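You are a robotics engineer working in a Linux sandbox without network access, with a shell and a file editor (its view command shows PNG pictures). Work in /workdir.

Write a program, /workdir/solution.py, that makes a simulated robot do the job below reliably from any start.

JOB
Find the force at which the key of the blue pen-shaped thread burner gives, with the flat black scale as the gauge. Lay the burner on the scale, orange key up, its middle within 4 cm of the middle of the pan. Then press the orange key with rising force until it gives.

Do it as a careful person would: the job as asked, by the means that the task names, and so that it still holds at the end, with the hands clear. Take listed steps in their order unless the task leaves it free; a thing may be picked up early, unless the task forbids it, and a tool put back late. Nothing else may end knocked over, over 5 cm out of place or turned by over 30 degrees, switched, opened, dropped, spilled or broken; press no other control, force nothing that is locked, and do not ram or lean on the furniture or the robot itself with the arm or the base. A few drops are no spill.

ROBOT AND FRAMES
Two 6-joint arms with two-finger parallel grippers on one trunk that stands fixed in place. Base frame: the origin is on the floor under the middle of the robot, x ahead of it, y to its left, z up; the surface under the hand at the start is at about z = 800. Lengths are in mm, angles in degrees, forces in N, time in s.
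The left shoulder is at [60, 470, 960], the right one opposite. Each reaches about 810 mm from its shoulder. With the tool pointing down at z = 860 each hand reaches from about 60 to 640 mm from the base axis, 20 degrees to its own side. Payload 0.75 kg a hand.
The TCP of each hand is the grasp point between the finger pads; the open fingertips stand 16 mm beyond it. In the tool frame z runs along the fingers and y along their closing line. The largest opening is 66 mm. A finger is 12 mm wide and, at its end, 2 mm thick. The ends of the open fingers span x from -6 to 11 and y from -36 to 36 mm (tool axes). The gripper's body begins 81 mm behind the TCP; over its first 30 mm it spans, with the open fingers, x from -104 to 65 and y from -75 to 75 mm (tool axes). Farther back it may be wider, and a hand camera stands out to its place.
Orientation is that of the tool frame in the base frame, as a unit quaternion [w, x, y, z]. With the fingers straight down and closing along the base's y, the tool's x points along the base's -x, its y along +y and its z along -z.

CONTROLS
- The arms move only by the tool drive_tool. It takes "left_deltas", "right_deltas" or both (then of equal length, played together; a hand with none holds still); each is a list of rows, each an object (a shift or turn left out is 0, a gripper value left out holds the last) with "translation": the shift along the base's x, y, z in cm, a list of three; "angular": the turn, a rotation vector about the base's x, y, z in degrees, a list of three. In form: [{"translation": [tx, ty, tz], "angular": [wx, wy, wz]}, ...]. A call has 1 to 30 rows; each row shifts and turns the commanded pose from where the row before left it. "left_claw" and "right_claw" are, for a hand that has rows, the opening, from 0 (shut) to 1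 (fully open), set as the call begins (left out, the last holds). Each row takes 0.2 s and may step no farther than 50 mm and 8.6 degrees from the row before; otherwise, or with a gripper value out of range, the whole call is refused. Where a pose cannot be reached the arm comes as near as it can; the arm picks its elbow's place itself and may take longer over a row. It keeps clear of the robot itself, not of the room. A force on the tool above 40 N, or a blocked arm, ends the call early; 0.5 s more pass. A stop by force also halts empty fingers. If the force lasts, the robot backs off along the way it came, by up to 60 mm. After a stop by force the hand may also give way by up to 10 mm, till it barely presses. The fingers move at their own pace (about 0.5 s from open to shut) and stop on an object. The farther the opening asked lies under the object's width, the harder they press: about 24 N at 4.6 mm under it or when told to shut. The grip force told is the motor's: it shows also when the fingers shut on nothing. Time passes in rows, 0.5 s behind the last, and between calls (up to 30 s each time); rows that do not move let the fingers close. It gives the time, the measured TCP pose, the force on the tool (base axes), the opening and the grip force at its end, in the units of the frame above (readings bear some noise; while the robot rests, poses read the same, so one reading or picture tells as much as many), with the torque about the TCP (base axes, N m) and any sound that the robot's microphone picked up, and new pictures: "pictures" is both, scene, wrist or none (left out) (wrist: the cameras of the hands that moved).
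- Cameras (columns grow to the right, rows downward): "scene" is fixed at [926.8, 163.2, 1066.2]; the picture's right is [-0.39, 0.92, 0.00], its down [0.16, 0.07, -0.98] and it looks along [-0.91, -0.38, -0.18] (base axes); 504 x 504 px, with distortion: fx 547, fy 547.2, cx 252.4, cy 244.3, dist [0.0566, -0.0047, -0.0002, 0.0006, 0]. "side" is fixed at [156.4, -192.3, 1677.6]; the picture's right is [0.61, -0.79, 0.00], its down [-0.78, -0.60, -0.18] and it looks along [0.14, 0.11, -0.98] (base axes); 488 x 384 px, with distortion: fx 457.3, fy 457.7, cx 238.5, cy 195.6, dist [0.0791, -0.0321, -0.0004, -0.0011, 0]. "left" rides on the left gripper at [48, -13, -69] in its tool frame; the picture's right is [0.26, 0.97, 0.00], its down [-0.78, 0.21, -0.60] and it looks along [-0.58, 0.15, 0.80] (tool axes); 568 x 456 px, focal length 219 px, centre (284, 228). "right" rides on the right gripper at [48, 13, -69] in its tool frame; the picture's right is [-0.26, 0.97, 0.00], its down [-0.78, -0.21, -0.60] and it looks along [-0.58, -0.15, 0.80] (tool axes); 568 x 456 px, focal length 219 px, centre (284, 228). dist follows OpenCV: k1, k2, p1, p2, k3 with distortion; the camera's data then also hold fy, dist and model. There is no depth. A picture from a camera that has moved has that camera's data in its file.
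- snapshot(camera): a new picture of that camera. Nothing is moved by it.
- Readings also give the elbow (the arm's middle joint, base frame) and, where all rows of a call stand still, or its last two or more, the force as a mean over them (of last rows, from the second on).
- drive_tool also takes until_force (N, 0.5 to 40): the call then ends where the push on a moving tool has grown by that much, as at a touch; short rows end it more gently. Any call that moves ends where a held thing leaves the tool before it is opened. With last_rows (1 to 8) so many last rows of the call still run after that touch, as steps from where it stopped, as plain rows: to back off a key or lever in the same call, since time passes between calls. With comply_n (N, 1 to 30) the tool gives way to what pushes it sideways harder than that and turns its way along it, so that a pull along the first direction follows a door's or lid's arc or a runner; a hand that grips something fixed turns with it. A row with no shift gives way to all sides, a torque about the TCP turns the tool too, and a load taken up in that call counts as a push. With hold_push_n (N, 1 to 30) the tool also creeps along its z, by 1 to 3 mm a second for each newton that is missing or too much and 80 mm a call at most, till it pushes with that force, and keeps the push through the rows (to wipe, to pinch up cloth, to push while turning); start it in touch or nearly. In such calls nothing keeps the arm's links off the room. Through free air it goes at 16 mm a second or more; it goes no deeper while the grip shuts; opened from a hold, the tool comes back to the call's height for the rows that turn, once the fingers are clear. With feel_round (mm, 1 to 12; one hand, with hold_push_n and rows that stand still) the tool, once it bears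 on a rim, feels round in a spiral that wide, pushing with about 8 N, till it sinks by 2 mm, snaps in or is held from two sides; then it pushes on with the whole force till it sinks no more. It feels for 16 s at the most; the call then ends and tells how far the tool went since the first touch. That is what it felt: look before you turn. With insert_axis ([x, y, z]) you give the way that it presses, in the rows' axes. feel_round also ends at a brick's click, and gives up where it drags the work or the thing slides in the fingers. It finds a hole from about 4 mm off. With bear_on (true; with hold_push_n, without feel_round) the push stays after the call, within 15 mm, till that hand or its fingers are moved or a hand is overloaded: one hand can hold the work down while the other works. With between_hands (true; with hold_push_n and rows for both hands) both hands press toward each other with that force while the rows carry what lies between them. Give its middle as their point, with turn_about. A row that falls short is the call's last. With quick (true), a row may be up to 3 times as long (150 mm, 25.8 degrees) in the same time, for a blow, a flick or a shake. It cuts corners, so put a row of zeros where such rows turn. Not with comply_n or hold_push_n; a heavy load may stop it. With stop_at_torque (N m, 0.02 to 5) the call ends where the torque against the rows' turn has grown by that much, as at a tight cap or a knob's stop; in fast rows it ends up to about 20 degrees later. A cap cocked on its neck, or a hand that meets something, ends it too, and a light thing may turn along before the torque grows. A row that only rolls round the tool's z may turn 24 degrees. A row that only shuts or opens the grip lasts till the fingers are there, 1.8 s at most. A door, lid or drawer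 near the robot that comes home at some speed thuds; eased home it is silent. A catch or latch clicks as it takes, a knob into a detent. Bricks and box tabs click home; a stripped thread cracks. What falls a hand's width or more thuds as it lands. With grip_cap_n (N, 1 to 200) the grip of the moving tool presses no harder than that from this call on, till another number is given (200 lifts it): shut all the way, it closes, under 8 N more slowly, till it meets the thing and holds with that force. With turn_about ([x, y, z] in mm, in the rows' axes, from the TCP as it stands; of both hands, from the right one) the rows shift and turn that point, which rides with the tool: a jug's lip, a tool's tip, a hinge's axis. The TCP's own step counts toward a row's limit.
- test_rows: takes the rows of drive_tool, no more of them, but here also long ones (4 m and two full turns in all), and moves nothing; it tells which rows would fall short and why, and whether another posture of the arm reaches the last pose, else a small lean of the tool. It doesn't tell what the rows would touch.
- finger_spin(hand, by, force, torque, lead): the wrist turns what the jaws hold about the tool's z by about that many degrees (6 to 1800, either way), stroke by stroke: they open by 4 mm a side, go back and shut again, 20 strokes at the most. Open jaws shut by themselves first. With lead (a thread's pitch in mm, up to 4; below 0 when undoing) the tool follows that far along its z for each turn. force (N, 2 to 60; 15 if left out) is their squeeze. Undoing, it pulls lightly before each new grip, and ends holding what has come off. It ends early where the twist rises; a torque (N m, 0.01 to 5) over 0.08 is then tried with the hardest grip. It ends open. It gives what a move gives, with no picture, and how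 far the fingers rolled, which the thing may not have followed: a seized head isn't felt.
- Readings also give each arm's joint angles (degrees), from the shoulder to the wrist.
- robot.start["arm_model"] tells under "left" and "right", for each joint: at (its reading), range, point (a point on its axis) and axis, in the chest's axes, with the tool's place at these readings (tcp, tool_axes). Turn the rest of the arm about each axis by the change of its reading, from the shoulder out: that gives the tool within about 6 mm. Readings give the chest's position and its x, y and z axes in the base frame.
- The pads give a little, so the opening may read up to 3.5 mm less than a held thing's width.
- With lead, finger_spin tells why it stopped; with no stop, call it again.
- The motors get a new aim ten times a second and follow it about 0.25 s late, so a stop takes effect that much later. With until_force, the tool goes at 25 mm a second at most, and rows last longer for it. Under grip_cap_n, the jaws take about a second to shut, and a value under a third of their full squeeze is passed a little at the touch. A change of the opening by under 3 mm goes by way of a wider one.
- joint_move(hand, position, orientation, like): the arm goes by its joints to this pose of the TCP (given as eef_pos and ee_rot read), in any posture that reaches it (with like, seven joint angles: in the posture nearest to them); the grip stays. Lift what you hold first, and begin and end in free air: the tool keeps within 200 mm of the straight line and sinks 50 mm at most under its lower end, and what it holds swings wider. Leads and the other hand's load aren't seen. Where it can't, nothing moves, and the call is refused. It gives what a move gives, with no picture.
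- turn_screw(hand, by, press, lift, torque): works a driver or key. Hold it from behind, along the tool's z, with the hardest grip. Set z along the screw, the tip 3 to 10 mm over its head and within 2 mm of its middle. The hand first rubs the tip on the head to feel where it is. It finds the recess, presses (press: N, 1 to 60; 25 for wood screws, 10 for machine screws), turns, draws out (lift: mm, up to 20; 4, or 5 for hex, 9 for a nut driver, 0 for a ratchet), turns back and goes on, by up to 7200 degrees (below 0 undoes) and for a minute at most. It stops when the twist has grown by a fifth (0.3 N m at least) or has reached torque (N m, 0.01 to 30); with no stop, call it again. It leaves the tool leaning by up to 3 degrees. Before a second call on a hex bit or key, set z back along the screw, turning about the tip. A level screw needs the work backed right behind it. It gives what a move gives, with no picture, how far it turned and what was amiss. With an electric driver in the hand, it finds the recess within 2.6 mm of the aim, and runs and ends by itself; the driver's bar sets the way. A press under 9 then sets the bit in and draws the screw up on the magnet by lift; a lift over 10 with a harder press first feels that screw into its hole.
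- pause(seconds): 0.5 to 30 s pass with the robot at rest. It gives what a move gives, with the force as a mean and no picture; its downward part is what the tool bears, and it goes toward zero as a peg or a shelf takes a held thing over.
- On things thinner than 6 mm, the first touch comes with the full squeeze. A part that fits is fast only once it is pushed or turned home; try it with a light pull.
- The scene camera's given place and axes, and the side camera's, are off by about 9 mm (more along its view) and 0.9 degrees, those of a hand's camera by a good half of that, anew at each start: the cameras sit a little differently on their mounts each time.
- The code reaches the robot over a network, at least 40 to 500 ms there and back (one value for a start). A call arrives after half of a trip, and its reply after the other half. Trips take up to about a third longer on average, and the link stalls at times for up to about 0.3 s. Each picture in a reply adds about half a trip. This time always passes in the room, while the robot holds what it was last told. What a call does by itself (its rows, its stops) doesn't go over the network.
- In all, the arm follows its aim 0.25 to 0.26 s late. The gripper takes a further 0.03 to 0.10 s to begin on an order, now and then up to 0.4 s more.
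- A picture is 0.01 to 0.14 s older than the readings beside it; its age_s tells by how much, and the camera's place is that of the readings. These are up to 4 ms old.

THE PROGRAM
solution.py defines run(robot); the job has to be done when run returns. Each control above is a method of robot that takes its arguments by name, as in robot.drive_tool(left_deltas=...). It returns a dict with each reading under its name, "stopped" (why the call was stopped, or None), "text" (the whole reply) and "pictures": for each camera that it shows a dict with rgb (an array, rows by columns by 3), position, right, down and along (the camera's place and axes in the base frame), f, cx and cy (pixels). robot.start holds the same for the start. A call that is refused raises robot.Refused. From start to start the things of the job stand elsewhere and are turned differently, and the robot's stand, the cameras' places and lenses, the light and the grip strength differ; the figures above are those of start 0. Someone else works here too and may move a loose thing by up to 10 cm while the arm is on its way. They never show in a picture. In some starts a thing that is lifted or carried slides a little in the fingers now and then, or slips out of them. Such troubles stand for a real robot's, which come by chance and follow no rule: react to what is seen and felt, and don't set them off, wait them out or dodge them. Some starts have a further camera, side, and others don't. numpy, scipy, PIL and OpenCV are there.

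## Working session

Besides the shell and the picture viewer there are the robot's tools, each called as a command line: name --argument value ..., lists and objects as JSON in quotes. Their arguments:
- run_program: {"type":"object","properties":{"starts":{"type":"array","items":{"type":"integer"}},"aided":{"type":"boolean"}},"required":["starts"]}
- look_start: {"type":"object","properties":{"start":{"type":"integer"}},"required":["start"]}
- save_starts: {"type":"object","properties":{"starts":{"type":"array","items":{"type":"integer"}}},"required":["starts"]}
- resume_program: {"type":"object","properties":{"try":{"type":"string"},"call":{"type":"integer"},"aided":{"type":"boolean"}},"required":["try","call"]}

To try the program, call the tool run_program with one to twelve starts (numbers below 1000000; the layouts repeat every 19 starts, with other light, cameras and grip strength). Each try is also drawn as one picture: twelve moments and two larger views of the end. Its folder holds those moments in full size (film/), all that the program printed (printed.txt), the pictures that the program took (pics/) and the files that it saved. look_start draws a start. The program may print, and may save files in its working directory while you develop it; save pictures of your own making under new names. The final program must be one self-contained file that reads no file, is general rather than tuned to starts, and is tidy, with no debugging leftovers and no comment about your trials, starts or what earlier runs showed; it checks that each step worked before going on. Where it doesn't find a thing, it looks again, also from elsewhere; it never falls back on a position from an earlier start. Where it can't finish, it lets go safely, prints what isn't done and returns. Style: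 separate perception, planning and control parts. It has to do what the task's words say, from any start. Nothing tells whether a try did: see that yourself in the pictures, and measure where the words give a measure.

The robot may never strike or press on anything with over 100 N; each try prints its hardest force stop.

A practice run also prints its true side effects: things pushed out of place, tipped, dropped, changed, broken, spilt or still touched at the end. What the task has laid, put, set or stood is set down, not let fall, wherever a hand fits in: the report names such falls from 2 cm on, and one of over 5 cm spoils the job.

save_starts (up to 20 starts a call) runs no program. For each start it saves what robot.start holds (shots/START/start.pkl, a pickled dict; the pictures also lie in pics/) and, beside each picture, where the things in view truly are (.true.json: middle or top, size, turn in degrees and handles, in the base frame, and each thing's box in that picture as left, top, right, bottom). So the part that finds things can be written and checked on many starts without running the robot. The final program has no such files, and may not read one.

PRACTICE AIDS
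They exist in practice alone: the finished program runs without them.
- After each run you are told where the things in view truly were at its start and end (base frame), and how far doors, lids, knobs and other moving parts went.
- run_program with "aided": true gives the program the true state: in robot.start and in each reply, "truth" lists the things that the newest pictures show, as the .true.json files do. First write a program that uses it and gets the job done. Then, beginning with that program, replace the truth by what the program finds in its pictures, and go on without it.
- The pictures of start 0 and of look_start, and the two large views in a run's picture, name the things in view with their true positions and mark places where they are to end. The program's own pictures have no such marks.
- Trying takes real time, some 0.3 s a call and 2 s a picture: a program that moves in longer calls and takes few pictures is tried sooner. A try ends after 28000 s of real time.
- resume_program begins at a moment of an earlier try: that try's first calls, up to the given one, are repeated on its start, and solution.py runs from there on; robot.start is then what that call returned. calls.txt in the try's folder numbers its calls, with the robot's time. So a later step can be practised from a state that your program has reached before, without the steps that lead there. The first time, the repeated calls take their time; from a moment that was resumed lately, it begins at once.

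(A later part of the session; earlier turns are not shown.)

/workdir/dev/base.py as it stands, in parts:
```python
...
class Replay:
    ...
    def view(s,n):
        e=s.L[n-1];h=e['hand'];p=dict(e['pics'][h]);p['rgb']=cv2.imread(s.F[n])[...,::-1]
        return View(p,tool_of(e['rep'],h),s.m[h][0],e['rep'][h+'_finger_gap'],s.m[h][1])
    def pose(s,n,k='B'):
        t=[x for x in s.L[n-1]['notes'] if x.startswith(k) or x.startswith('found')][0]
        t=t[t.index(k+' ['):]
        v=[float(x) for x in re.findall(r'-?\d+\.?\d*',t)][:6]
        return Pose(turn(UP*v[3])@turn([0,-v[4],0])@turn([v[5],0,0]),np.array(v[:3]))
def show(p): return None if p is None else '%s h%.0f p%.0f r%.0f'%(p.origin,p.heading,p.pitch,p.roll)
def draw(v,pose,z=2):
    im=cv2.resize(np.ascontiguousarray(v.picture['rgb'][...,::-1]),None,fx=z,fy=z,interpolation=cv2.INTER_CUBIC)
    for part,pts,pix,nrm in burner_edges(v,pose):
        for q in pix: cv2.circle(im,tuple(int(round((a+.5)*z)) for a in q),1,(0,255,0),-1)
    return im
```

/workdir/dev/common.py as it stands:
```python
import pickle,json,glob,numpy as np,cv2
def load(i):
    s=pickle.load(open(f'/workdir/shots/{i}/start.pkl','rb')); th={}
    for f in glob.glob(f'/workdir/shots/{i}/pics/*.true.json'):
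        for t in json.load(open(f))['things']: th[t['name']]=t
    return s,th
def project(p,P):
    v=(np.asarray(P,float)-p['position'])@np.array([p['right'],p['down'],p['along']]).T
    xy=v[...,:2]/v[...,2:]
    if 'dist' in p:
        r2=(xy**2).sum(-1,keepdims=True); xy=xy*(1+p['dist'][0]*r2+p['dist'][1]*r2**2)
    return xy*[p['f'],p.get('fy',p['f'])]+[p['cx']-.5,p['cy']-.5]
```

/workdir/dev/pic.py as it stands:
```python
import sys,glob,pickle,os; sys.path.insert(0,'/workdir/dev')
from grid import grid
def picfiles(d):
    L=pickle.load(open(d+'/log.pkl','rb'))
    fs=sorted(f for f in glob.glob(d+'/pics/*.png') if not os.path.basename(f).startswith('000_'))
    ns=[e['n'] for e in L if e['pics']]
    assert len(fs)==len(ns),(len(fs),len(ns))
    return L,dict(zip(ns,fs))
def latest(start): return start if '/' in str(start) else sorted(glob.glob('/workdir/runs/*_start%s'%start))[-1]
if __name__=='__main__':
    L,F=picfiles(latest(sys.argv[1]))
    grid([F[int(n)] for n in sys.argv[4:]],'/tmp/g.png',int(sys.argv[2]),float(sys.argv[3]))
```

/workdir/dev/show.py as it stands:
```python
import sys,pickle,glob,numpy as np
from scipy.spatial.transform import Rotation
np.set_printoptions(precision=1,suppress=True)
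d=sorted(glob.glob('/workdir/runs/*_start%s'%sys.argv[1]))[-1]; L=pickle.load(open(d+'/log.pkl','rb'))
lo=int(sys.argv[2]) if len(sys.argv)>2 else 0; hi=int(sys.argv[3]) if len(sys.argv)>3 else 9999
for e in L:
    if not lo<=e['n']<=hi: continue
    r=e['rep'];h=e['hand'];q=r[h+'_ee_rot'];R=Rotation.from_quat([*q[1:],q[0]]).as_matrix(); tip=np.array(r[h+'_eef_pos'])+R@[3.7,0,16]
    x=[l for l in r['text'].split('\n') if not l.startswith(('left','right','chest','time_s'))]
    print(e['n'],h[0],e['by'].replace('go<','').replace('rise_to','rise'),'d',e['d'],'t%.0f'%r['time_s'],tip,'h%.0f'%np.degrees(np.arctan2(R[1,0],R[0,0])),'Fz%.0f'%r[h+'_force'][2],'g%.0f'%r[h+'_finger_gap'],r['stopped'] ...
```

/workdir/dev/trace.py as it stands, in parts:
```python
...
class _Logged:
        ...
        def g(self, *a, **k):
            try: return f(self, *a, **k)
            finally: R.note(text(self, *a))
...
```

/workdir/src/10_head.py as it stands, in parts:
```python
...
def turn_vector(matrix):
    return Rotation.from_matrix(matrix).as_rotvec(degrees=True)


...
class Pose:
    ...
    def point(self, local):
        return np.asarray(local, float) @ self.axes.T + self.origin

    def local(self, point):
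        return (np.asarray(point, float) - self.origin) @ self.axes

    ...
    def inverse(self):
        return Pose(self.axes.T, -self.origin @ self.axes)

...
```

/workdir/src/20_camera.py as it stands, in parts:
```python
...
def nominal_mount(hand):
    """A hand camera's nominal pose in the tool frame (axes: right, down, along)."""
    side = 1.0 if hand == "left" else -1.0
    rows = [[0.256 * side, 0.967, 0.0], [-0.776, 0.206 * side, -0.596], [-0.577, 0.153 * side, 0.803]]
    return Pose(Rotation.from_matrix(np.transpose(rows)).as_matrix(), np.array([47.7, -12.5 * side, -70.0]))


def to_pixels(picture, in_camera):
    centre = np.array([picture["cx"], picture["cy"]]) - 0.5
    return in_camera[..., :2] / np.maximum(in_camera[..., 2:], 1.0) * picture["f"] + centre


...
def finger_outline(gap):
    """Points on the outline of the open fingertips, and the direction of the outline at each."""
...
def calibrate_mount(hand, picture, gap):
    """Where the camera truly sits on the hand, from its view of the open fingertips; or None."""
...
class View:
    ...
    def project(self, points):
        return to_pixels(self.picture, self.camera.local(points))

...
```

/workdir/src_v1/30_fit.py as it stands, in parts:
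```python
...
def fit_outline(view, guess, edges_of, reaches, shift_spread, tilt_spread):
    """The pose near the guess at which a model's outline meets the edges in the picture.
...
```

run_program --starts '[69,70,71,73,74]'

```text
start 69: the program ran to its end; ended at 739 s after 385 calls; force stops 3, the hardest at 41 N; side effects: none; picture: runs/013_start69/film.png
truly, at the start (base frame, mm): thread burner middle [270.0, -187.0, 809.0], turned -144.0 degrees; tea scale pan top [408.0, 100.0, 818.0], turned -90.0 degrees; thread burner key middle [258.0, -195.0, 821.0], slid to -0.0 (shut 0.0, open 2.0); tea scale tare button middle [304.0, 45.0, 819.0], slid to -0.0 (shut 0.0, open 2.0); tea scale middle [390.0, 100.0, 809.0], turned -90.0 degrees; first tassel lock tip middle [535.0, -61.0, 841.0], turned to 1.1 degrees (shut -80.0, open 80.0); second tassel lock tip middle [537.0, -69.0, 843.0], turned to 0.1 degrees (shut -80.0, open 80.0); third tassel lock tip middle [536.0, -76.0, 842.0], turned to 0.1 degrees (shut -80.0, open 80.0); fourth tassel lock tip middle [539.0, -83.0, 842.0], turned to 0.0 degrees (shut -80.0, open 80.0); fifth tassel lock tip middle [538.0, -91.0, 840.0], turned to 0.0 degrees (shut -80.0, open 80.0); pencil middle [470.0, -140.0, 804.0], turned -90.0 degrees; first tassel lock middle [569.0, -73.0, 857.0], turned to -0.1 degrees (shut -80.0, open 80.0); second tassel lock middle [569.0, -77.0, 858.0], turned to -0.1 degrees (shut -80.0, open 80.0); third tassel lock middle [568.0, -82.0, 858.0], turned to -0.1 degrees (shut -80.0, open 80.0); fourth tassel lock middle [568.0, -87.0, 858.0], turned to -0.1 degrees (shut -80.0, open 80.0); fifth tassel lock middle [568.0, -91.0, 857.0], turned to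 -0.1 degrees (shut -80.0, open 80.0)
truly, at the end (base frame, mm): thread burner middle [419.0, 84.0, 827.0], turned 156.0 degrees; tea scale pan top [403.0, 97.0, 818.0], turned -90.0 degrees; thread burner key middle [406.0, 90.0, 839.0], slid to -0.0 (shut 0.0, open 2.0); filigree pendant middle [543.0, -426.0, 801.0], turned -52.0 degrees; tea cloth middle [563.0, 382.0, 803.0], its own corners [[485.0, 471.0, 804.0], [479.0, 304.0, 803.0], [637.0, 296.0, 803.0], [642.0, 464.0, 803.0]], 100% lying open; tea scale middle [385.0, 97.0, 809.0], turned -90.0 degrees; yellow paper sheet middle [585.0, -420.0, 800.0], its own corners [[480.0, -272.0, 801.0], [480.0, -568.0, 800.0], [690.0, -568.0, 800.0], [690.0, -272.0, 800.0]], 100% lying open; burgundy satin cord middle [592.0, -428.0, 802.0]; pencil middle [470.0, -140.0, 804.0], turned -90.0 degrees; tea spoon middle [560.0, 530.0, 807.0], turned -4.0 degrees; tea scale tare button middle [299.0, 43.0, 819.0], slid to -0.0 (shut 0.0, open 2.0); fifth tassel lock tip middle [538.0, -91.0, 840.0], turned to 0.0 degrees (shut -80.0, open 80.0); fourth tassel lock tip middle [539.0, -83.0, 842.0], turned to 0.0 degrees (shut -80.0, open 80.0); third tassel lock tip middle [536.0, -76.0, 842.0], turned to 0.1 degrees (shut -80.0, open 80.0); fifth tassel lock middle [568.0, -91.0, 857.0], turned to -0.1 degrees (shut -80.0, open 80.0); fourth tassel lock middle [568.0, -87.0, 858.0], turned to -0.1 degrees (shut -80.0, open 80.0)
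truly, parts that move: thread burner key slides from 0 (shut) to 2 (open) mm: -0 at the start, -0 to 2 on the way, -0 at the end; tea scale tare button slides from 0 (shut) to 2 (open) mm: -0 at the start, -0 to -0 on the way, -0 at the end; first tassel lock tip turns from -80 (shut) to 80 (open) degrees: 1.1 at the start, 1.1 to 1.1 on the way, 1.1 at the end; second tassel lock tip turns from -80 (shut) to 80 (open) degrees: 0.1 at the start, 0.1 to 0.1 on the way, 0.1 at the end; third tassel lock tip turns from -80 (shut) to 80 (open) degrees: 0.1 at the start, 0.1 to 0.1 on the way, 0.1 at the end; fourth tassel lock tip turns from -80 (shut) to 80 (open) degrees: 0 at the start, 0 to 0 on the way, 0 at the end; fifth tassel lock tip turns from -80 (shut) to 80 (open) degrees: 0 at the start, 0 to 0 on the way, 0 at the end; first tassel lock turns from -80 (shut) to 80 (open) degrees: -0.1 at the start, -0.1 to -0.1 on the way, -0.1 at the end
Looking again, as the left arm was stopped (stopped in row 3 (left hand): the force on the tool passed its limit at 40 N (the readings are from after the stop); the commanded pose is now the measured one).
step: roll -99 off 30
Looking again, as the burner does not lie as it did.
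Looking again, as the left arm was stopped (stopped in row 2 (left hand): the force on the tool passed its limit at 41 N (the readings are from after the stop); the commanded pose is now the measured one).
step: roll -94 off 50
step: roll -90 off 2
Looking again, as the left arm was stopped (stopped in row 2 (left hand): the force on the tool passed its limit at 40 N (the readings are from after the stop); the commanded pose is now the measured one).
step: roll -98 off 34
EXP roll -1 -> -90
step: roll -90 off 22
step: roll -0 off 21
Giving up, as exp limit.
The key gives at about 1.40 N: between 140 g and 145 g on the scale, on top of the burner's own 48 g.

start 70: the program ran to its end; ended at 322 s after 153 calls; force stops 0; side effects: none; picture: runs/013_start70/film.png
truly, at the start (base frame, mm): thread burner middle [311.0, -127.0, 809.0], turned 129.0 degrees; tea scale pan top [368.0, 169.0, 818.0], turned -90.0 degrees; thread burner key middle [302.0, -116.0, 821.0], slid to -0.0 (shut 0.0, open 2.0); tea scale tare button middle [264.0, 114.0, 819.0], slid to -0.0 (shut 0.0, open 2.0); tea scale middle [350.0, 169.0, 809.0], turned -90.0 degrees; fifth tassel lock tip middle [538.0, -91.0, 840.0], turned to 0.0 degrees (shut -80.0, open 80.0); fourth tassel lock tip middle [539.0, -84.0, 842.0], turned to 0.0 degrees (shut -80.0, open 80.0); third tassel lock tip middle [536.0, -76.0, 842.0], turned to 0.1 degrees (shut -80.0, open 80.0); pencil middle [430.0, -71.0, 804.0], turned -90.0 degrees; fifth tassel lock middle [568.0, -91.0, 857.0], turned to -0.1 degrees (shut -80.0, open 80.0); fourth tassel lock middle [568.0, -87.0, 858.0], turned to -0.1 degrees (shut -80.0, open 80.0); second tassel lock tip middle [537.0, -69.0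, 843.0], turned to 0.1 degrees (shut -80.0, open 80.0); third tassel lock middle [568.0, -82.0, 858.0], turned to -0.1 degrees (shut -80.0, open 80.0); second tassel lock middle [569.0, -78.0, 858.0], turned to -0.1 degrees (shut -80.0, open 80.0); first tassel lock tip middle [535.0, -61.0, 841.0], turned to 1.1 degrees (shut -80.0, open 80.0); first tassel lock middle [569.0, -73.0, 857.0], turned to -0.1 degrees (shut -80.0, open 80.0)
truly, at the end (base frame, mm): thread burner middle [310.0, -128.0, 809.0], turned 129.0 degrees; tea scale pan top [368.0, 169.0, 818.0], turned -90.0 degrees; thread burner key middle [301.0, -116.0, 821.0], slid to -0.0 (shut 0.0, open 2.0); tea scale middle [350.0, 169.0, 809.0], turned -90.0 degrees; filigree pendant middle [542.0, -426.0, 801.0], turned -52.0 degrees; tea scale tare button middle [264.0, 114.0, 819.0], slid to -0.0 (shut 0.0, open 2.0); tea cloth middle [563.0, 382.0, 803.0], its own corners [[485.0, 471.0, 804.0], [479.0, 304.0, 803.0], [637.0, 296.0, 803.0], [642.0, 463.0, 803.0]], 100% lying open; yellow paper sheet middle [585.0, -420.0, 800.0], its own corners [[480.0, -272.0, 801.0], [480.0, -569.0, 800.0], [690.0, -569.0, 800.0], [690.0, -272.0, 800.0]], 100% lying open; burgundy satin cord middle [592.0, -428.0, 802.0]; tea spoon middle [560.0, 530.0, 807.0], turned -4.0 degrees; pencil middle [430.0, -71.0, 804.0], turned -90.0 degrees; fifth tassel lock tip middle [538.0, -91.0, 840.0], turned to 0.0 degrees (shut -80.0, open 80.0); fourth tassel lock tip middle [539.0, -84.0, 842.0], turned to 0.0 degrees (shut -80.0, open 80.0); third tassel lock tip middle [536.0, -76.0, 842.0], turned to 0.1 degrees (shut -80.0, open 80.0); fifth tassel lock middle [568.0, -91.0, 857.0], turned to -0.1 degrees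 (shut -80.0, open 80.0); fourth tassel lock middle [568.0, -87.0, 858.0], turned to -0.1 degrees (shut -80.0, open 80.0)
truly, parts that move: thread burner key slides from 0 (shut) to 2 (open) mm: -0 at the start, -0 to -0 on the way, -0 at the end; tea scale tare button slides from 0 (shut) to 2 (open) mm: -0 at the start, -0 to -0 on the way, -0 at the end; fifth tassel lock tip turns from -80 (shut) to 80 (open) degrees: 0 at the start, 0 to 0 on the way, 0 at the end; fourth tassel lock tip turns from -80 (shut) to 80 (open) degrees: 0 at the start, 0 to 0 on the way, 0 at the end; third tassel lock tip turns from -80 (shut) to 80 (open) degrees: 0.1 at the start, 0.1 to 0.1 on the way, 0.1 at the end; fifth tassel lock turns from -80 (shut) to 80 (open) degrees: -0.1 at the start, -0.1 to -0.1 on the way, -0.1 at the end; fourth tassel lock turns from -80 (shut) to 80 (open) degrees: -0.1 at the start, -0.1 to -0.1 on the way, -0.1 at the end; second tassel lock tip turns from -80 (shut) to 80 (open) degrees: 0.1 at the start, 0.1 to 0.1 on the way, 0.1 at the end
Looking again, as a finger has come down on something.
Looking again, as a finger has come down on something.
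Looking again, as a finger has come down on something.
Looking again, as a finger has come down on something.
Looking again, as a finger has come down on something.
Looking again, as a finger has come down on something.
Looking again, as a finger has come down on something.
Looking again, as a finger has come down on something.
Looking again, as a finger has come down on something.
Looking again, as a finger has come down on something.
Looking again, as a finger has come down on something.
Looking again, as a finger has come down on something.
Looking again, as a finger has come down on something.
Looking again, as a finger has come down on something.
Giving up, as exp limit.
Not done: the burner was not seen to lie key up in the middle of the pan.
Not done: the key was not pressed until it gave, so its force is not known.

start 71: the program ran to its end; ended at 416 s after 241 calls; force stops 1, the hardest at 46 N; side effects: none; picture: runs/013_start71/film.png
truly, at the start (base frame, mm): thread burner middle [255.0, -118.0, 809.0], turned 128.0 degrees; tea scale pan top [368.0, 88.0, 818.0], turned -90.0 degrees; thread burner key middle [246.0, -106.0, 821.0], slid to -0.0 (shut 0.0, open 2.0); tea scale tare button middle [264.0, 33.0, 819.0], slid to -0.0 (shut 0.0, open 2.0); tea scale middle [350.0, 88.0, 809.0], turned -90.0 degrees; pencil middle [430.0, -152.0, 804.0], turned -90.0 degrees; fifth tassel lock tip middle [538.0, -141.0, 840.0], turned to 0.0 degrees (shut -80.0, open 80.0); fourth tassel lock tip middle [539.0, -134.0, 842.0], turned to 0.0 degrees (shut -80.0, open 80.0); third tassel lock tip middle [536.0, -126.0, 842.0], turned to 0.1 degrees (shut -80.0, open 80.0); second tassel lock tip middle [537.0, -119.0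, 843.0], turned to 0.1 degrees (shut -80.0, open 80.0); fifth tassel lock middle [568.0, -141.0, 857.0], turned to -0.1 degrees (shut -80.0, open 80.0); first tassel lock tip middle [535.0, -111.0, 841.0], turned to 1.1 degrees (shut -80.0, open 80.0); fourth tassel lock middle [568.0, -137.0, 858.0], turned to -0.1 degrees (shut -80.0, open 80.0); third tassel lock middle [568.0, -132.0, 858.0], turned to -0.1 degrees (shut -80.0, open 80.0); second tassel lock middle [569.0, -128.0, 858.0], turned to -0.1 degrees (shut -80.0, open 80.0); first tassel lock middle [569.0, -123.0, 857.0], turned to -0.1 degrees (shut -80.0, open 80.0)
truly, at the end (base frame, mm): thread burner middle [375.0, 78.0, 827.0], turned 147.0 degrees; tea scale pan top [368.0, 88.0, 818.0], turned -90.0 degrees; thread burner key middle [362.0, 85.0, 839.0], slid to -0.0 (shut 0.0, open 2.0); tea cloth middle [563.0, 332.0, 803.0], its own corners [[485.0, 421.0, 804.0], [479.0, 254.0, 803.0], [637.0, 246.0, 803.0], [642.0, 413.0, 803.0]], 100% lying open; filigree pendant middle [542.0, -476.0, 801.0], turned -52.0 degrees; pencil middle [430.0, -152.0, 804.0], turned -90.0 degrees; tea scale middle [350.0, 88.0, 809.0], turned -90.0 degrees; tea spoon middle [560.0, 480.0, 807.0], turned -4.0 degrees; yellow paper sheet middle [585.0, -470.0, 800.0], its own corners [[480.0, -322.0, 801.0], [480.0, -619.0, 800.0], [690.0, -619.0, 800.0], [690.0, -322.0, 800.0]], 100% lying open; burgundy satin cord middle [592.0, -478.0, 802.0]; fifth tassel lock tip middle [538.0, -141.0, 840.0], turned to 0.0 degrees (shut -80.0, open 80.0); fourth tassel lock tip middle [539.0, -134.0, 842.0], turned to 0.0 degrees (shut -80.0, open 80.0); third tassel lock tip middle [536.0, -126.0, 842.0], turned to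 0.1 degrees (shut -80.0, open 80.0); fifth tassel lock middle [568.0, -141.0, 857.0], turned to -0.1 degrees (shut -80.0, open 80.0); second tassel lock tip middle [537.0, -119.0, 843.0], turned to 0.1 degrees (shut -80.0, open 80.0); tea scale tare button middle [264.0, 33.0, 819.0], slid to -0.0 (shut 0.0, open 2.0)
truly, parts that move: thread burner key slides from 0 (shut) to 2 (open) mm: -0 at the start, -0 to 1.9 on the way, -0 at the end; tea scale tare button slides from 0 (shut) to 2 (open) mm: -0 at the start, -0 to -0 on the way, -0 at the end; fifth tassel lock tip turns from -80 (shut) to 80 (open) degrees: 0 at the start, 0 to 0 on the way, 0 at the end; fourth tassel lock tip turns from -80 (shut) to 80 (open) degrees: 0 at the start, 0 to 0 on the way, 0 at the end; third tassel lock tip turns from -80 (shut) to 80 (open) degrees: 0.1 at the start, 0.1 to 0.1 on the way, 0.1 at the end; second tassel lock tip turns from -80 (shut) to 80 (open) degrees: 0.1 at the start, 0.1 to 0.1 on the way, 0.1 at the end; fifth tassel lock turns from -80 (shut) to 80 (open) degrees: -0.1 at the start, -0.1 to -0.1 on the way, -0.1 at the end; first tassel lock tip turns from -80 (shut) to 80 (open) degrees: 1.1 at the start, 1.1 to 1.1 on the way, 1.1 at the end
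Looking again, as the right arm was stopped (stopped in row 3 (right hand): the held thing left the tool; the commanded pose is now the measured one).
step: roll 91 off 228
step: roll 93 off 144
step: roll 94 off 5
EXP roll 2 -> -173
step: roll -173 off 39
step: roll -177 off 7
Looking again, as the burner is not between the fingers.
step: roll -94 off 6
Looking again, as the burner does not lie as it did.
step: roll -91 off 8
Looking again, as the burner does not lie as it did.
step: roll -94 off 5
Looking again, as the burner does not lie as it did.
step: roll -93 off 5
Looking again, as the left arm was stopped (stopped in row 1 (left hand): the force on the tool passed its limit at 46 N (the readings are from after the stop); the commanded pose is now the measured one).
step: roll -94 off 21
Looking again, as the burner does not lie as it did.
step: roll 1 off 14
step: roll 9 off 12
The key gives at about 1.42 N: between 140 g and 149 g on the scale, on top of the burner's own 48 g.

start 73: the program ran to its end; ended at 349 s after 195 calls; force stops 0; side effects: none; picture: runs/013_start73/film.png
truly, at the start (base frame, mm): thread burner middle [345.0, -133.0, 809.0], turned 36.0 degrees; tea scale pan top [366.0, 50.0, 818.0], turned -90.0 degrees; thread burner key middle [357.0, -125.0, 821.0], slid to -0.0 (shut 0.0, open 2.0); tea scale middle [348.0, 50.0, 809.0], turned -90.0 degrees; tea scale tare button middle [262.0, -5.0, 819.0], slid to -0.0 (shut 0.0, open 2.0); pencil middle [428.0, -190.0, 804.0], turned -90.0 degrees; fifth tassel lock tip middle [588.0, -141.0, 840.0], turned to 0.0 degrees (shut -80.0, open 80.0); fourth tassel lock tip middle [589.0, -134.0, 842.0], turned to 0.0 degrees (shut -80.0, open 80.0);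 third tassel lock tip middle [586.0, -126.0, 842.0], turned to 0.1 degrees (shut -80.0, open 80.0); second tassel lock tip middle [587.0, -119.0, 843.0], turned to 0.1 degrees (shut -80.0, open 80.0); first tassel lock tip middle [585.0, -111.0, 841.0], turned to 1.1 degrees (shut -80.0, open 80.0); fifth tassel lock middle [618.0, -141.0, 857.0], turned to -0.1 degrees (shut -80.0, open 80.0); fourth tassel lock middle [618.0, -137.0, 858.0], turned to -0.1 degrees (shut -80.0, open 80.0); third tassel lock middle [618.0, -132.0, 858.0], turned to -0.1 degrees (shut -80.0, open 80.0); tea cup middle [660.0, 45.0, 866.0], turned -90.0 degrees; tassel middle [645.0, -139.0, 858.0], turned to 0.0 degrees (shut -70.0, open 70.0)
truly, at the end (base frame, mm): thread burner middle [338.0, 33.0, 827.0], turned -129.0 degrees; tea scale pan top [364.0, 49.0, 818.0], turned -91.0 degrees; thread burner key middle [329.0, 22.0, 839.0], slid to -0.0 (shut 0.0, open 2.0); pencil middle [428.0, -190.0, 804.0], turned -90.0 degrees; tea drawer middle [468.0, 350.0, 694.0], slid to 0.0 (shut 0.0, open 320.0); craft drawer middle [467.0, -450.0, 694.0], slid to 0.0 (shut 0.0, open 320.0); tea cloth middle [613.0, 332.0, 803.0], its own corners [[535.0, 421.0, 804.0], [529.0, 254.0, 803.0], [687.0, 246.0, 803.0], [692.0, 413.0, 803.0]], 100% lying open; tea scale middle [346.0, 50.0, 809.0], turned -91.0 degrees; tea spoon middle [610.0, 480.0, 807.0], turned -4.0 degrees; yellow paper sheet middle [635.0, -470.0, 800.0], its own corners [[530.0, -322.0, 801.0], [530.0, -619.0, 800.0], [740.0, -619.0, 800.0], [740.0, -322.0, 800.0]], 100% lying open; burgundy satin cord middle [642.0, -478.0, 802.0]; fifth tassel lock tip middle [588.0, -141.0, 840.0], turned to 0.0 degrees (shut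 -80.0, open 80.0); fourth tassel lock tip middle [589.0, -134.0, 842.0], turned to 0.0 degrees (shut -80.0, open 80.0); third tassel lock tip middle [586.0, -126.0, 842.0], turned to 0.1 degrees (shut -80.0, open 80.0); tea scale tare button middle [259.0, -4.0, 819.0], slid to -0.0 (shut 0.0, open 2.0); second tassel lock tip middle [587.0, -119.0, 843.0], turned to 0.1 degrees (shut -80.0, open 80.0)
truly, parts that move: thread burner key slides from 0 (shut) to 2 (open) mm: -0 at the start, -0 to -0 on the way, -0 at the end; tea scale tare button slides from 0 (shut) to 2 (open) mm: -0 at the start, -0 to -0 on the way, -0 at the end; fifth tassel lock tip turns from -80 (shut) to 80 (open) degrees: 0 at the start, 0 to 0 on the way, 0 at the end; fourth tassel lock tip turns from -80 (shut) to 80 (open) degrees: 0 at the start, 0 to 0 on the way, 0 at the end; third tassel lock tip turns from -80 (shut) to 80 (open) degrees: 0.1 at the start, 0.1 to 0.1 on the way, 0.1 at the end; second tassel lock tip turns from -80 (shut) to 80 (open) degrees: 0.1 at the start, 0.1 to 0.1 on the way, 0.1 at the end; first tassel lock tip turns from -80 (shut) to 80 (open) degrees: 1.1 at the start, 1.1 to 1.1 on the way, 1.1 at the end; fifth tassel lock turns from -80 (shut) to 80 (open) degrees: -0.1 at the start, -0.1 to -0.1 on the way, -0.1 at the end
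Looking again, as the burner does not lie as it did.
Looking again, as the burner is not where it was.
step: roll -90 off 57
EXP roll 1 -> -85
step: roll -85 off 32
step: roll 1 off 31
Looking again, as the scale does not show the burner's weight.
step: roll -4 off 27
Looking again, as the scale does not show the burner's weight.
step: roll -4 off 27
Looking again, as the scale does not show the burner's weight.
step: roll -4 off 27
Looking again, as the scale does not show the burner's weight.
step: roll -4 off 27
Looking again, as the scale does not show the burner's weight.
step: roll -4 off 27
Looking again, as the scale does not show the burner's weight.
step: roll -5 off 27
Looking again, as the scale does not show the burner's weight.
step: roll -3 off 27
Looking again, as the scale does not show the burner's weight.
Giving up, as exp limit.
Not done: the burner was not seen to lie key up in the middle of the pan.
Not done: the key was not pressed until it gave, so its force is not known.

start 74: the program ran to its end; ended at 287 s after 173 calls; force stops 2, the hardest at 44 N; side effects: none; picture: runs/013_start74/film.png
truly, at the start (base frame, mm): thread burner middle [303.0, -91.0, 809.0], turned -122.0 degrees; tea scale pan top [368.0, 163.0, 818.0], turned -90.0 degrees; thread burner key middle [296.0, -104.0, 821.0], slid to -0.0 (shut 0.0, open 2.0); tea scale middle [350.0, 163.0, 809.0], turned -90.0 degrees; tea scale tare button middle [264.0, 108.0, 819.0], slid to -0.0 (shut 0.0, open 2.0); pencil middle [430.0, -77.0, 804.0], turned -90.0 degrees; third tassel lock tip middle [536.0, -76.0, 842.0], turned to 0.1 degrees (shut -80.0, open 80.0); fifth tassel lock tip middle [538.0, -91.0, 840.0], turned to 0.0 degrees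 (shut -80.0, open 80.0); fourth tassel lock tip middle [539.0, -84.0, 842.0], turned to 0.0 degrees (shut -80.0, open 80.0); second tassel lock tip middle [537.0, -69.0, 843.0], turned to 0.1 degrees (shut -80.0, open 80.0); first tassel lock tip middle [535.0, -61.0, 841.0], turned to 1.1 degrees (shut -80.0, open 80.0); fifth tassel lock middle [568.0, -91.0, 857.0], turned to -0.1 degrees (shut -80.0, open 80.0); fourth tassel lock middle [568.0, -87.0, 858.0], turned to -0.1 degrees (shut -80.0, open 80.0); third tassel lock middle [568.0, -82.0, 858.0], turned to -0.1 degrees (shut -80.0, open 80.0); second tassel lock middle [569.0, -78.0, 858.0], turned to -0.1 degrees (shut -80.0, open 80.0); first tassel lock middle [569.0, -73.0, 857.0], turned to -0.1 degrees (shut -80.0, open 80.0)
truly, at the end (base frame, mm): thread burner middle [362.0, 160.0, 827.0], turned -90.0 degrees; tea scale pan top [368.0, 162.0, 818.0], turned -90.0 degrees; thread burner key middle [362.0, 145.0, 839.0], slid to -0.0 (shut 0.0, open 2.0); tea scale middle [350.0, 162.0, 809.0], turned -90.0 degrees; filigree pendant middle [542.0, -426.0, 801.0], turned -52.0 degrees; tea cloth middle [563.0, 382.0, 803.0], its own corners [[485.0, 471.0, 804.0], [479.0, 304.0, 803.0], [637.0, 296.0, 803.0], [642.0, 463.0, 803.0]], 100% lying open; tea scale tare button middle [264.0, 107.0, 819.0], slid to -0.0 (shut 0.0, open 2.0); yellow paper sheet middle [585.0, -420.0, 800.0], its own corners [[480.0, -272.0, 801.0], [480.0, -569.0, 800.0], [690.0, -569.0, 800.0], [690.0, -272.0, 800.0]], 100% lying open; burgundy satin cord middle [592.0, -428.0, 802.0]; tea spoon middle [560.0, 530.0, 807.0], turned -4.0 degrees; pencil middle [430.0, -77.0, 804.0], turned -90.0 degrees; fifth tassel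 lock tip middle [538.0, -91.0, 840.0], turned to 0.0 degrees (shut -80.0, open 80.0); fourth tassel lock tip middle [539.0, -84.0, 842.0], turned to 0.0 degrees (shut -80.0, open 80.0); third tassel lock tip middle [536.0, -76.0, 842.0], turned to 0.1 degrees (shut -80.0, open 80.0); fifth tassel lock middle [568.0, -91.0, 857.0], turned to -0.1 degrees (shut -80.0, open 80.0); fourth tassel lock middle [568.0, -87.0, 858.0], turned to -0.1 degrees (shut -80.0, open 80.0)
truly, parts that move: thread burner key slides from 0 (shut) to 2 (open) mm: -0 at the start, -0 to 1.8 on the way, -0 at the end; tea scale tare button slides from 0 (shut) to 2 (open) mm: -0 at the start, -0 to -0 on the way, -0 at the end; third tassel lock tip turns from -80 (shut) to 80 (open) degrees: 0.1 at the start, 0.1 to 0.1 on the way, 0.1 at the end; fifth tassel lock tip turns from -80 (shut) to 80 (open) degrees: 0 at the start, 0 to 0 on the way, 0 at the end; fourth tassel lock tip turns from -80 (shut) to 80 (open) degrees: 0 at the start, 0 to 0 on the way, 0 at the end; second tassel lock tip turns from -80 (shut) to 80 (open) degrees: 0.1 at the start, 0.1 to 0.1 on the way, 0.1 at the end; first tassel lock tip turns from -80 (shut) to 80 (open) degrees: 1.1 at the start, 1.1 to 1.1 on the way, 1.1 at the end; fifth tassel lock turns from -80 (shut) to 80 (open) degrees: -0.1 at the start, -0.1 to -0.1 on the way, -0.1 at the end
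EXP roll 2 -> -175
step: roll -175 off 27
Looking again, as the burner does not lie as it did.
step: roll -90 off 24
Looking again, as the left arm was stopped (stopped in row 3 (left hand): the force on the tool passed its limit at 40 N (the readings are from after the stop); the commanded pose is now the measured one).
step: roll -6 off 48
step: roll 0 off 6
step: roll -1 off 7
The key gives at about 1.39 N: between 138 g and 146 g on the scale, on top of the burner's own 48 g.
```

```bash
cd /workdir; python dev/show.py 70 1 32 | cut -c1-200 | sed 's/S \[.*//'
```

```text
1 l travel<park d [-42.5 278.9  -2.8] t4 [293.5 387.2 993.5] h180 Fz1 g66 
2 r travel<search d [-117.1    9.9   17.2] t6 [ 282.3 -208.4 1007.9] h180 Fz4 g66  found B [ 289.4 -126.4  805.6] h132 p4 r3 
3 r travel<look_over_scale d [  20.3  241.7 -102.9] t9 [304.1  33.6 906.4] h95 Fz-5 g44  
4 r travel<find_passing_place d [ -16.1 -100.5   83.6] t13 [283.7 -66.5 978. ] h180 Fz5 g66  
5 r travel<pick_up d [ 24.7 -77.9 -93. ] t16 [ 306.8 -144.1  889.5] h133 Fz-2 g44  B [ 299.9 -132.5  807.6] h131 p5 r1 
6 r approach<pick_up d [  2.1   0.9 -58.3] t18 [ 310.3 -141.8  845.7] h131 Fz6 g44  B [ 305.1 -134.1  806.6] h130 p5 r3
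7 r approach<pick_up d [  3.8  -3.  -15.4] t20 [ 313.5 -143.6  829.9] h131 Fz6 g44  B [ 306.4 -134.5  806.3] h130 p4 r2
8 r approach<pick_up d [  1.9  -1.6 -31.2] t22 [ 316.  -145.2  803.6] h130 Fz16 g44  B [ 309.1 -135.2  806.6] h130 p4 r2
9 r approach<pick_up d [ 2.  -0.8 -4.6] t23 [ 316.3 -145.   803.5] h130 Fz21 g45  B [ 309.2 -135.2  806.5] h130 p4 r2
10 r let_free_hand d [0. 0. 0.] t25 [ 316.4 -145.   803.5] h130 Fz21 g45 
11 r rise<let_go d [ 0.   0.  75.5] t27 [ 314.6 -152.1  851.8] h130 Fz-8 g44 
12 r rise<let_go d [ 1.8  7.  27.2] t28 [ 318.1 -145.6  877.5] h130 Fz-9 g44 
13 r look<let_free_hand d [0. 0. 0.] t29 [ 318.  -145.4  878.2] h130 Fz-8 g44  found B [ 300.9 -133.2  807.6] h131 p5 r2 
14 r travel<look_over_scale d [-13.7 181.6  26.8] t31 [309.8  39.4 916.7] h95 Fz-7 g44  
15 r travel<find_passing_place d [ -21.7 -106.1   73.3] t35 [283.7 -65.7 978.6] h180 Fz4 g66  
16 r travel<pick_up d [ 24.3 -78.5 -93.6] t38 [ 306.3 -144.4  889.9] h132 Fz-0 g44  B [ 299.9 -132.7  807.2] h131 p5 r1 
17 r approach<pick_up d [  2.7   1.1 -59. ] t41 [ 310.9 -141.5  844.9] h131 Fz6 g44  B [ 305.  -134.   806.5] h130 p5 r3
18 r approach<pick_up d [  3.1  -3.1 -14.6] t42 [ 314.2 -144.9  830.6] h131 Fz6 g44  B [ 306.3 -134.6  806.5] h130 p4 r3
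19 r approach<pick_up d [  1.1  -0.4 -31.7] t44 [ 315.7 -145.   803.4] h130 Fz16 g44  B [ 308.9 -135.1  806.6] h130 p4 r2
20 r approach<pick_up d [ 2.1 -0.8 -4.4] t45 [ 316.3 -144.6  803.3] h130 Fz26 g45  B [ 309.2 -135.1  806.3] h130 p4 r2
21 r let_free_hand d [0. 0. 0.] t48 [ 316.3 -144.6  803.3] h130 Fz25 g45 
22 r rise<let_go d [ 0.   0.  75.7] t49 [ 313.7 -151.2  850.2] h130 Fz-9 g44 
23 r rise<let_go d [ 2.6  6.6 28.8] t50 [ 319.  -145.8  879. ] h130 Fz-9 g44 
24 r look<let_free_hand d [0. 0. 0.] t51 [ 319.1 -145.3  880.1] h130 Fz-9 g44  found B [ 300.7 -132.9  808. ] h131 p5 r1 
25 r travel<look_over_scale d [-14.9 181.5  24.9] t54 [308.9  40.6 916.8] h95 Fz-6 g44  
26 r travel<find_passing_place d [ -20.9 -107.5   73.2] t57 [283.9 -68.3 979.4] h180 Fz4 g66  
27 r travel<pick_up d [ 23.7 -76.5 -94.4] t60 [ 307.6 -143.   889.5] h132 Fz-2 g44  B [ 299.9 -132.6  807.4] h131 p5 r1 
28 r approach<pick_up d [  1.3  -0.2 -58.4] t63 [ 310.6 -142.5  845.1] h131 Fz6 g44  B [ 305.1 -134.1  806.6] h130 p5 r3
29 r approach<pick_up d [  3.5  -2.2 -14.7] t64 [ 314.1 -144.3  830.1] h131 Fz6 g44  B [ 306.5 -134.3  806.5] h130 p5 r3
30 r approach<pick_up d [  1.5  -0.7 -31.3] t66 [ 315.1 -144.2  803.4] h131 Fz17 g45  B [ 309.2 -135.2  806.4] h130 p4 r3
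31 r approach<pick_up d [ 3.1 -1.7 -4.6] t68 [ 315.6 -143.9  803.4] h130 Fz24 g46  B [ 309.4 -135.2  806.3] h130 p4 r2
32 r let_free_hand d [0. 0. 0.] t70 [ 315.6 -143.9  803.5] h131 Fz25 g46 
```

```bash
cd /workdir && for s in 69 71 74; do echo == $s; python dev/show.py $s | grep -B5 -A1 'passed its limit' | cut -c1-150 | sed 's/S \[.*//'; done
```

```text
== 69
69 l roll_burner<_next_step d [ -5.4  -2.2 -14.9] t155 [379.9 115.4 833.2] h149 Fz5 g12  H [-32.9  -0.8 -11.5] h1 p-1 r-37 u34.2 
70 l set_down<roll_burner<_next_step d [  0.   0. -10.] t157 [383.2 113.4 832.7] h149 Fz14 g12  H [-33.   -0.8 -11.5] h0 p-1 r-37 u34.1 
71 l set_down<roll_burner<_next_step d [  0.   0. -10.] t159 [385.4 112.1 832. ] h149 Fz22 g12  H [-33.1  -1.  -11.3] h1 p-0 r-39 u34.0 
72 l set_down<roll_burner<_next_step d [  0.   0. -10.] t161 [387.  110.  830.3] h149 Fz26 g12  H [-33.6  -0.9 -11. ] h1 p2 r-51 u33.5 
73 l set_down<roll_burner<_next_step d [  0.   0. -10.] t163 [388.1 107.7 828.2] h149 Fz31 g12  H [-33.3  -1.3 -11.1] h2 p5 r-62 u32.6 
74 l set_down<roll_burner<_next_step d [ 0.   0.  -9.6] t165 [390.1 106.4 827.9] h149 Fz1 g12 stopped in row 3 (left hand): the force on the tool pass
75 l set_down<free_hand d [ 0.   0.  -9.6] t166 [392.  104.9 827.5] h149 Fz9 g12  stops so far: 1, the hardest at 40 N H [-33.3  -1.  -12. ] h1 p6 r-6
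--
134 l set_down<roll_burner<_next_step d [ 0.   0.  -9.8] t273 [396.7  92.9 831.4] h163 Fz13 g12  stops so far: 1, the hardest at 40 N H [-35.   -1.1 -
135 l set_down<roll_burner<_next_step d [ 0.   0.  -9.5] t275 [398.9  91.5 831.1] h163 Fz20 g12  stops so far: 1, the hardest at 40 N H [-35.1  -1.4 -
136 l set_down<roll_burner<_next_step d [ 0.   0.  -9.5] t277 [400.8  87.9 829.1] h163 Fz26 g12  stops so far: 1, the hardest at 40 N H [-34.3  -1.6 -
137 l set_down<roll_burner<_next_step d [ 0.  0. -9.] t279 [401.5  85.4 827.7] h162 Fz31 g12  stops so far: 1, the hardest at 40 N H [-33.6  -1.3 -11.
138 l set_down<roll_burner<_next_step d [ 0.   0.  -8.1] t280 [402.6  85.3 827.5] h163 Fz36 g12  stops so far: 1, the hardest at 40 N H [-34.4  -1.4 -
139 l set_down<roll_burner<_next_step d [ 0.   0.  -7.6] t282 [403.6  84.7 827.7] h162 Fz1 g12 stopped in row 2 (left hand): the force on the tool pas
140 l set_down<free_hand d [ 0.   0.  -7.6] t284 [403.9  84.4 827.8] h163 Fz5 g12  stops so far: 2, the hardest at 41 N H [-34.1  -1.  -11.1] h2 p5 r-
--
212 l set_down<roll_burner<_next_step d [  0.   0. -10.] t423 [390.5 115.  832.9] h157 Fz13 g12  stops so far: 2, the hardest at 41 N H [-34.1  -0.9 -
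213 l set_down<roll_burner<_next_step d [ 0.   0.  -9.9] t425 [393.1 113.3 832.7] h157 Fz22 g12  stops so far: 2, the hardest at 41 N H [-34.   -1.  -
214 l set_down<roll_burner<_next_step d [  0.   0. -10.] t427 [394.8 110.3 830.2] h157 Fz27 g12  stops so far: 2, the hardest at 41 N H [-32.9  -0.8 -
215 l set_down<roll_burner<_next_step d [ 0.   0.  -9.9] t428 [396.3 107.7 828.5] h157 Fz32 g12  stops so far: 2, the hardest at 41 N H [-33.2  -1.3 -
216 l set_down<roll_burner<_next_step d [ 0.   0.  -9.2] t430 [397.8 106.5 827.6] h157 Fz39 g12  stops so far: 2, the hardest at 41 N H [-33.7  -1.4 -
217 l set_down<roll_burner<_next_step d [ 0.   0.  -8.6] t432 [399.2 106.  827.8] h157 Fz2 g12 stopped in row 2 (left hand): the force on the tool pas
218 l set_down<free_hand d [ 0.   0.  -8.6] t434 [400.1 105.  827.6] h157 Fz7 g12  stops so far: 3, the hardest at 41 N H [-34.   -1.3 -13.1] h2 p6 r-
== 71
181 l set_down<roll_burner<next_step d [  0.   0. -10.] t331 [342.2 106.4 837.4] h146 Fz5 g12  H [-33.7  -0.1 -12.6] h1 p1 r-60 u31.4 
182 l set_down<roll_burner<next_step d [ 0.   0.  -8.4] t333 [343.5 104.5 836.8] h146 Fz13 g12  H [-34.   -0.2 -13. ] h1 p1 r-60 u31.9 
183 l set_down<roll_burner<next_step d [ 0.   0.  -8.9] t334 [344.3 102.3 833.7] h146 Fz18 g12  H [-33.7  -0.1  -8.3] h1 p-4 r-61 u32.5 
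184 l set_down<roll_burner<next_step d [ 0.   0.  -9.5] t336 [346.2  99.7 833.3] h146 Fz25 g12  H [-33.2   0.7  -5.4] h0 p-6 r-55 u33.9 
185 l set_down<roll_burner<next_step d [  0.   0. -10.] t338 [348.6  96.5 833. ] h146 Fz33 g12  H [-33.3   0.8  -5.2] h-0 p-7 r-52 u33.7 
186 l let_roll_burner<next_step d [0. 0. 0.] t339 [347.8  93.5 834.4] h147 Fz0 g20 stopped in row 1 (left hand): the force on the tool passed its limi
187 l let_free_hand d [0. 0. 0.] t341 [347.3  93.3 834.8] h147 Fz2 g25  stops so far: 1, the hardest at 46 N
== 74
91 l roll_burner<next_step d [ 3.3  5.2 -5.1] t165 [345.9 156.9 840.9] h152 Fz3 g12  H [-33.3   1.7  -5. ] h-1 p-6 r-64 u43.3 
92 l set_down<roll_burner<next_step d [  0.   0. -10.] t166 [344.9 156.6 831.8] h152 Fz6 g12  H [-33.3   1.6  -5. ] h-1 p-6 r-63 u34.0 
93 l set_down<roll_burner<next_step d [  0.   0. -10.] t168 [346.4 153.6 831.3] h152 Fz15 g12  H [-33.2   1.3  -5.4] h-0 p-6 r-63 u33.2 
94 l set_down<roll_burner<next_step d [  0.   0. -10.] t170 [349.1 150.4 829.6] h152 Fz25 g12  H [-33.3   1.4  -4.3] h-0 p-7 r-63 u32.4 
95 l set_down<roll_burner<next_step d [ 0.   0.  -9.4] t171 [351.7 147.6 828.8] h152 Fz34 g12  H [-34.4   2.4  -1.6] h-0 p-5 r-63 u35.3 
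96 l set_down<roll_burner<next_step d [  0.   0. -10.] t173 [354.3 145.  828.9] h152 Fz2 g12 stopped in row 3 (left hand): the force on the tool passe
97 l set_down<free_hand d [0. 0. 0.] t174 [352.5 146.5 832.2] h152 Fz2 g12  stops so far: 1, the hardest at 40 N H [-32.9   1.8  -3.1] h-1 p-6 r-63 u3
98 l set_down<free_hand d [  0.   0. -10.] t176 [353.1 144.1 830.1] h152 Fz12 g12  stops so far: 1, the hardest at 40 N H [-33.    1.7  -3.6] h-1 p-6 
99 l set_down<free_hand d [ 0.   0.  -9.7] t177 [355.4 141.1 829.6] h152 Fz20 g12  stops so far: 1, the hardest at 40 N H [-32.8   1.9  -3.2] h-1 p-6 
100 l set_down<free_hand d [  0.   0. -10.] t179 [357.8 138.1 829.3] h152 Fz30 g12  stops so far: 1, the hardest at 40 N H [-32.8   2.5  -1.9] h-1 p-6
101 l let_free_hand d [0. 0. 0.] t180 [356.8 135.8 830.6] h153 Fz0 g21 stopped in row 1 (left hand): the force on the tool passed its limit at 44 N (t
102 l let_free_hand d [0. 0. 0.] t182 [356.6 135.1 831.4] h153 Fz3 g25  stops so far: 2, the hardest at 44 N
```

```bash
cd /workdir && cat > dev/a7.py <<'E'
import pickle,glob,numpy as np
from scipy.spatial.transform import Rotation
out=[]
for d in sorted(glob.glob('/workdir/runs/0[01][0-9]_start*/log.pkl')):
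    if d.split('/')[3]<'007': continue
    L=pickle.load(open(d,'rb')); prev={}; F=[]
    for e in L:
        r=e['rep'];h=e['hand'];z=r[h+'_eef_pos'][2]
        if h in prev and e['d'][2]<-4 and prev[h]-z>2.5 and z-16>838: F.append(r[h+'_force'][2])
        prev[h]=z
    out+=F
    print(d.split('/')[3],len(F),'%.1f/%.1f'%(np.median(F),max(F)),end=' | ')
print(); print(np.percentile(out,[1,10,50,90,99,100]))
E
python dev/a7.py; cat > dev/a8.py <<'E'
from base import *
R=Replay(70)
for h in R.m: print(h,(nominal_mount(h).inverse()@R.m[h][0]).origin,turn_vector((nominal_mount(h).inverse()@R.m[h][0]).axes), R.m[h][0].origin)
ims=[]
for n in (7,9):
    v=R.view(n); p=R.pose(n); p2,met=fit_outline(v,p,burner_edges,(4.,2.5),6.,3.); print(show(p),show(p2),met)
    im=draw(v,p2,2)
    pts,_=finger_outline(v.gap)
    for q in v.project(v.tool.point(pts)): cv2.circle(im,tuple(int(round((a+.5)*2)) for a in q),1,(0,0,255),-1)
    ims.append(im[:700,200:1000])
cv2.imwrite('/tmp/g.png',np.hstack(ims))
E
python dev/a8.py
```

```text
007_start19 10 4.2/6.6 | 007_start21 7 3.8/6.5 | 007_start26 10 1.8/5.6 | 008_start39 45 3.8/6.9 | 008_start41 4 5.7/7.7 | 008_start42 13 3.8/27.3 | 008_start43 9 5.9/6.9 | 008_start44 7 5.4/7.3 | 008_start46 6 3.8/6.0 | 008_start47 4 5.3/6.7 | 008_start48 4 0.6/4.6 | right [ 0.3 -0.7 -4.8] [-0.1  0.8 -0.4] [ 50.9  13.7 -73.4]
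[ 306.4 -134.5  806.3] h130 p4 r2 [ 306.4 -134.5  806.3] h130 p4 r2 1.0
[ 309.2 -135.2  806.5] h130 p4 r2 [ 309.2 -135.2  806.5] h130 p4 r2 0.9755244755244755
numpy/_core/fromnumeric.py:3860: RuntimeWarning: Mean of empty slice.
  return _methods._mean(a, axis=axis, dtype=dtype,
numpy/_core/_methods.py:144: RuntimeWarning: invalid value encountered in scalar divide
  ret = ret.dtype.type(ret / rcount)
Traceback (most recent call last):
  File "/workdir/dev/a7.py", line 12, in <module>
    print(d.split('/')[3],len(F),'%.1f/%.1f'%(np.median(F),max(F)),end=' | ')
                                                           ~~~^^^
ValueError: max() iterable argument is empty
```

View /tmp/g.png

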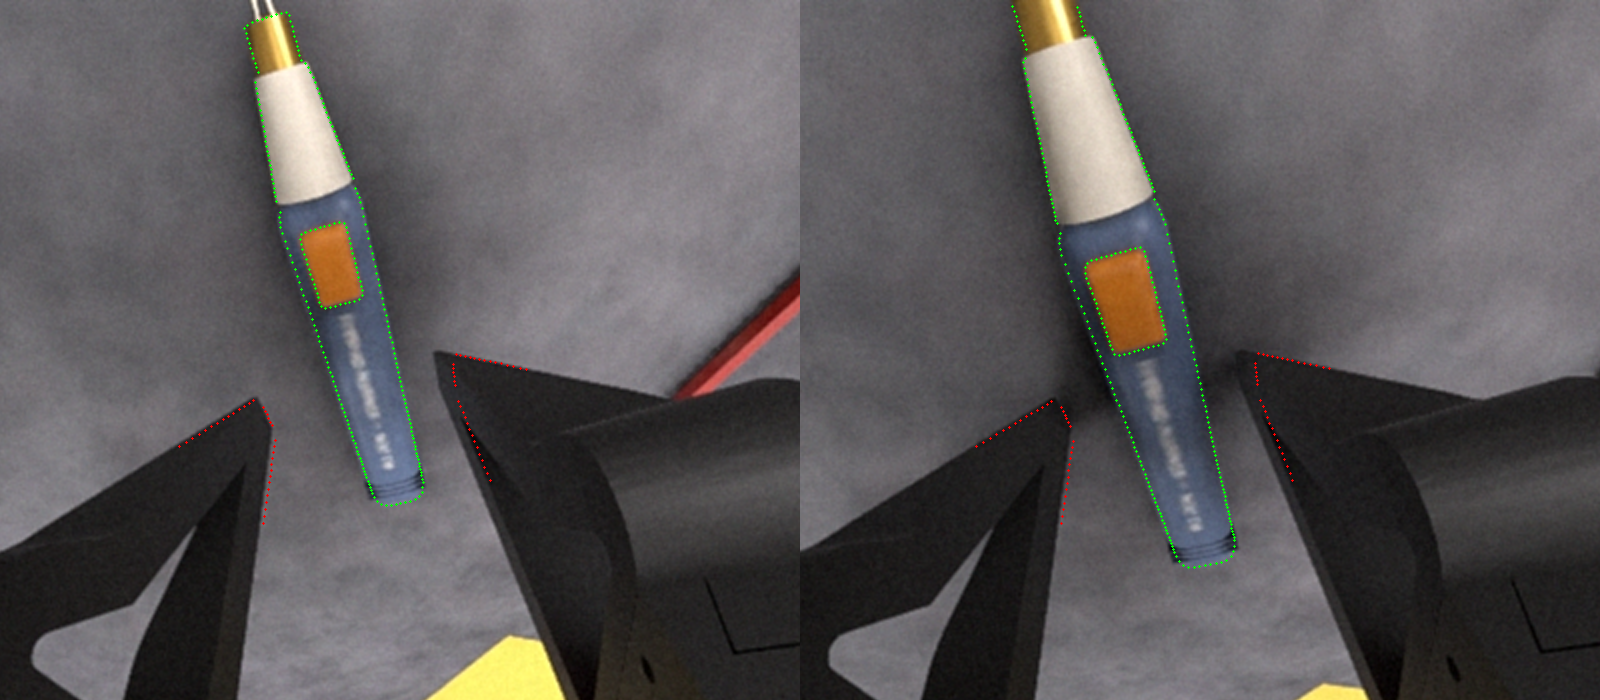

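```bash
cd /workdir && cat > dev/a9.py <<'E'
from base import *
R=Replay(70)
p=json.load(open(R.d+'/pics/000_right.json')); p['rgb']=cv2.imread(R.d+'/pics/000_right.png')[...,::-1]
p.update({k:R.view(2).picture[k] for k in('f','cx','cy')})
ims=[]
for pic,gap in ((p,66.),(R.view(2).picture,66.),(R.view(5).picture,R.view(5).gap)):
    m=calibrate_mount('right',pic,gap); print(None if m is None else m.origin)
    im=cv2.resize(np.ascontiguousarray(pic['rgb'][...,::-1]),None,fx=2,fy=2,interpolation=cv2.INTER_CUBIC)
    pts,_=finger_outline(gap)
    if m:
      for q in to_pixels(pic,m.local(pts)): cv2.circle(im,tuple(int(round((a+.5)*2)) for a in q),1,(0,0,255),-1)
    ims.append(im[280:560,200:1000])
cv2.imwrite('/tmp/g.png',np.vstack(ims))
E
python dev/a9.py; sed -i 's/^    out+=F/    out+=F; F=F or [0]/' dev/a7.py; python dev/a7.py
```

```text
[ 50.9  13.7 -73.4]
[ 52.6  17.3 -80.7]
[ 52.8  17.3 -80.4]
007_start19 10 4.2/6.6 | 007_start21 7 3.8/6.5 | 007_start26 10 1.8/5.6 | 008_start39 45 3.8/6.9 | 008_start41 4 5.7/7.7 | 008_start42 13 3.8/27.3 | 008_start43 9 5.9/6.9 | 008_start44 7 5.4/7.3 | 008_start46 6 3.8/6.0 | 008_start47 4 5.3/6.7 | 008_start48 4 0.6/4.6 | 008_start49 1 0.0/0.0 | 008_start50 15 3.6/6.6 | 008_start52 11 5.6/6.7 | 008_start54 5 2.8/5.2 | 009_start21 7 1.6/6.7 | 009_start47 53 2.3/7.1 | 009_start49 41 0.4/5.4 | 010_start21 13 3.9/6.5 | 010_start49 11 4.2/6.2 | 011_start21 12 3.0/6.5 | 011_start49 12 3.6/5.9 | 012_start57 5 4.3/7.0 | 012_start58 9 -0.5/6.5 | 012_start59 18 4.3/7.4 | 012_start60 5 5.8/7.2 | 012_start61 7 4.0/6.3 | 012_start62 10 3.5/6.2 | 012_start63 6 4.4/7.3 | 012_start64 9 6.0/6.3 | 012_start65 6 2.8/6.1 | 012_start66 4 6.0/7.7 | 012_start67 5 5.3/7.0 | 012_start68 7 2.3/6.7 | 013_start69 33 0.2/6.6 | 013_start70 29 -0.5/6.8 | 013_start71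 24 0.2/6.5 | 013_start73 47 4.0/6.9 | 013_start74 15 2.9/6.5 | 
[-5.526 -2.63   3.55   6.4    7.363 27.3  ]
```

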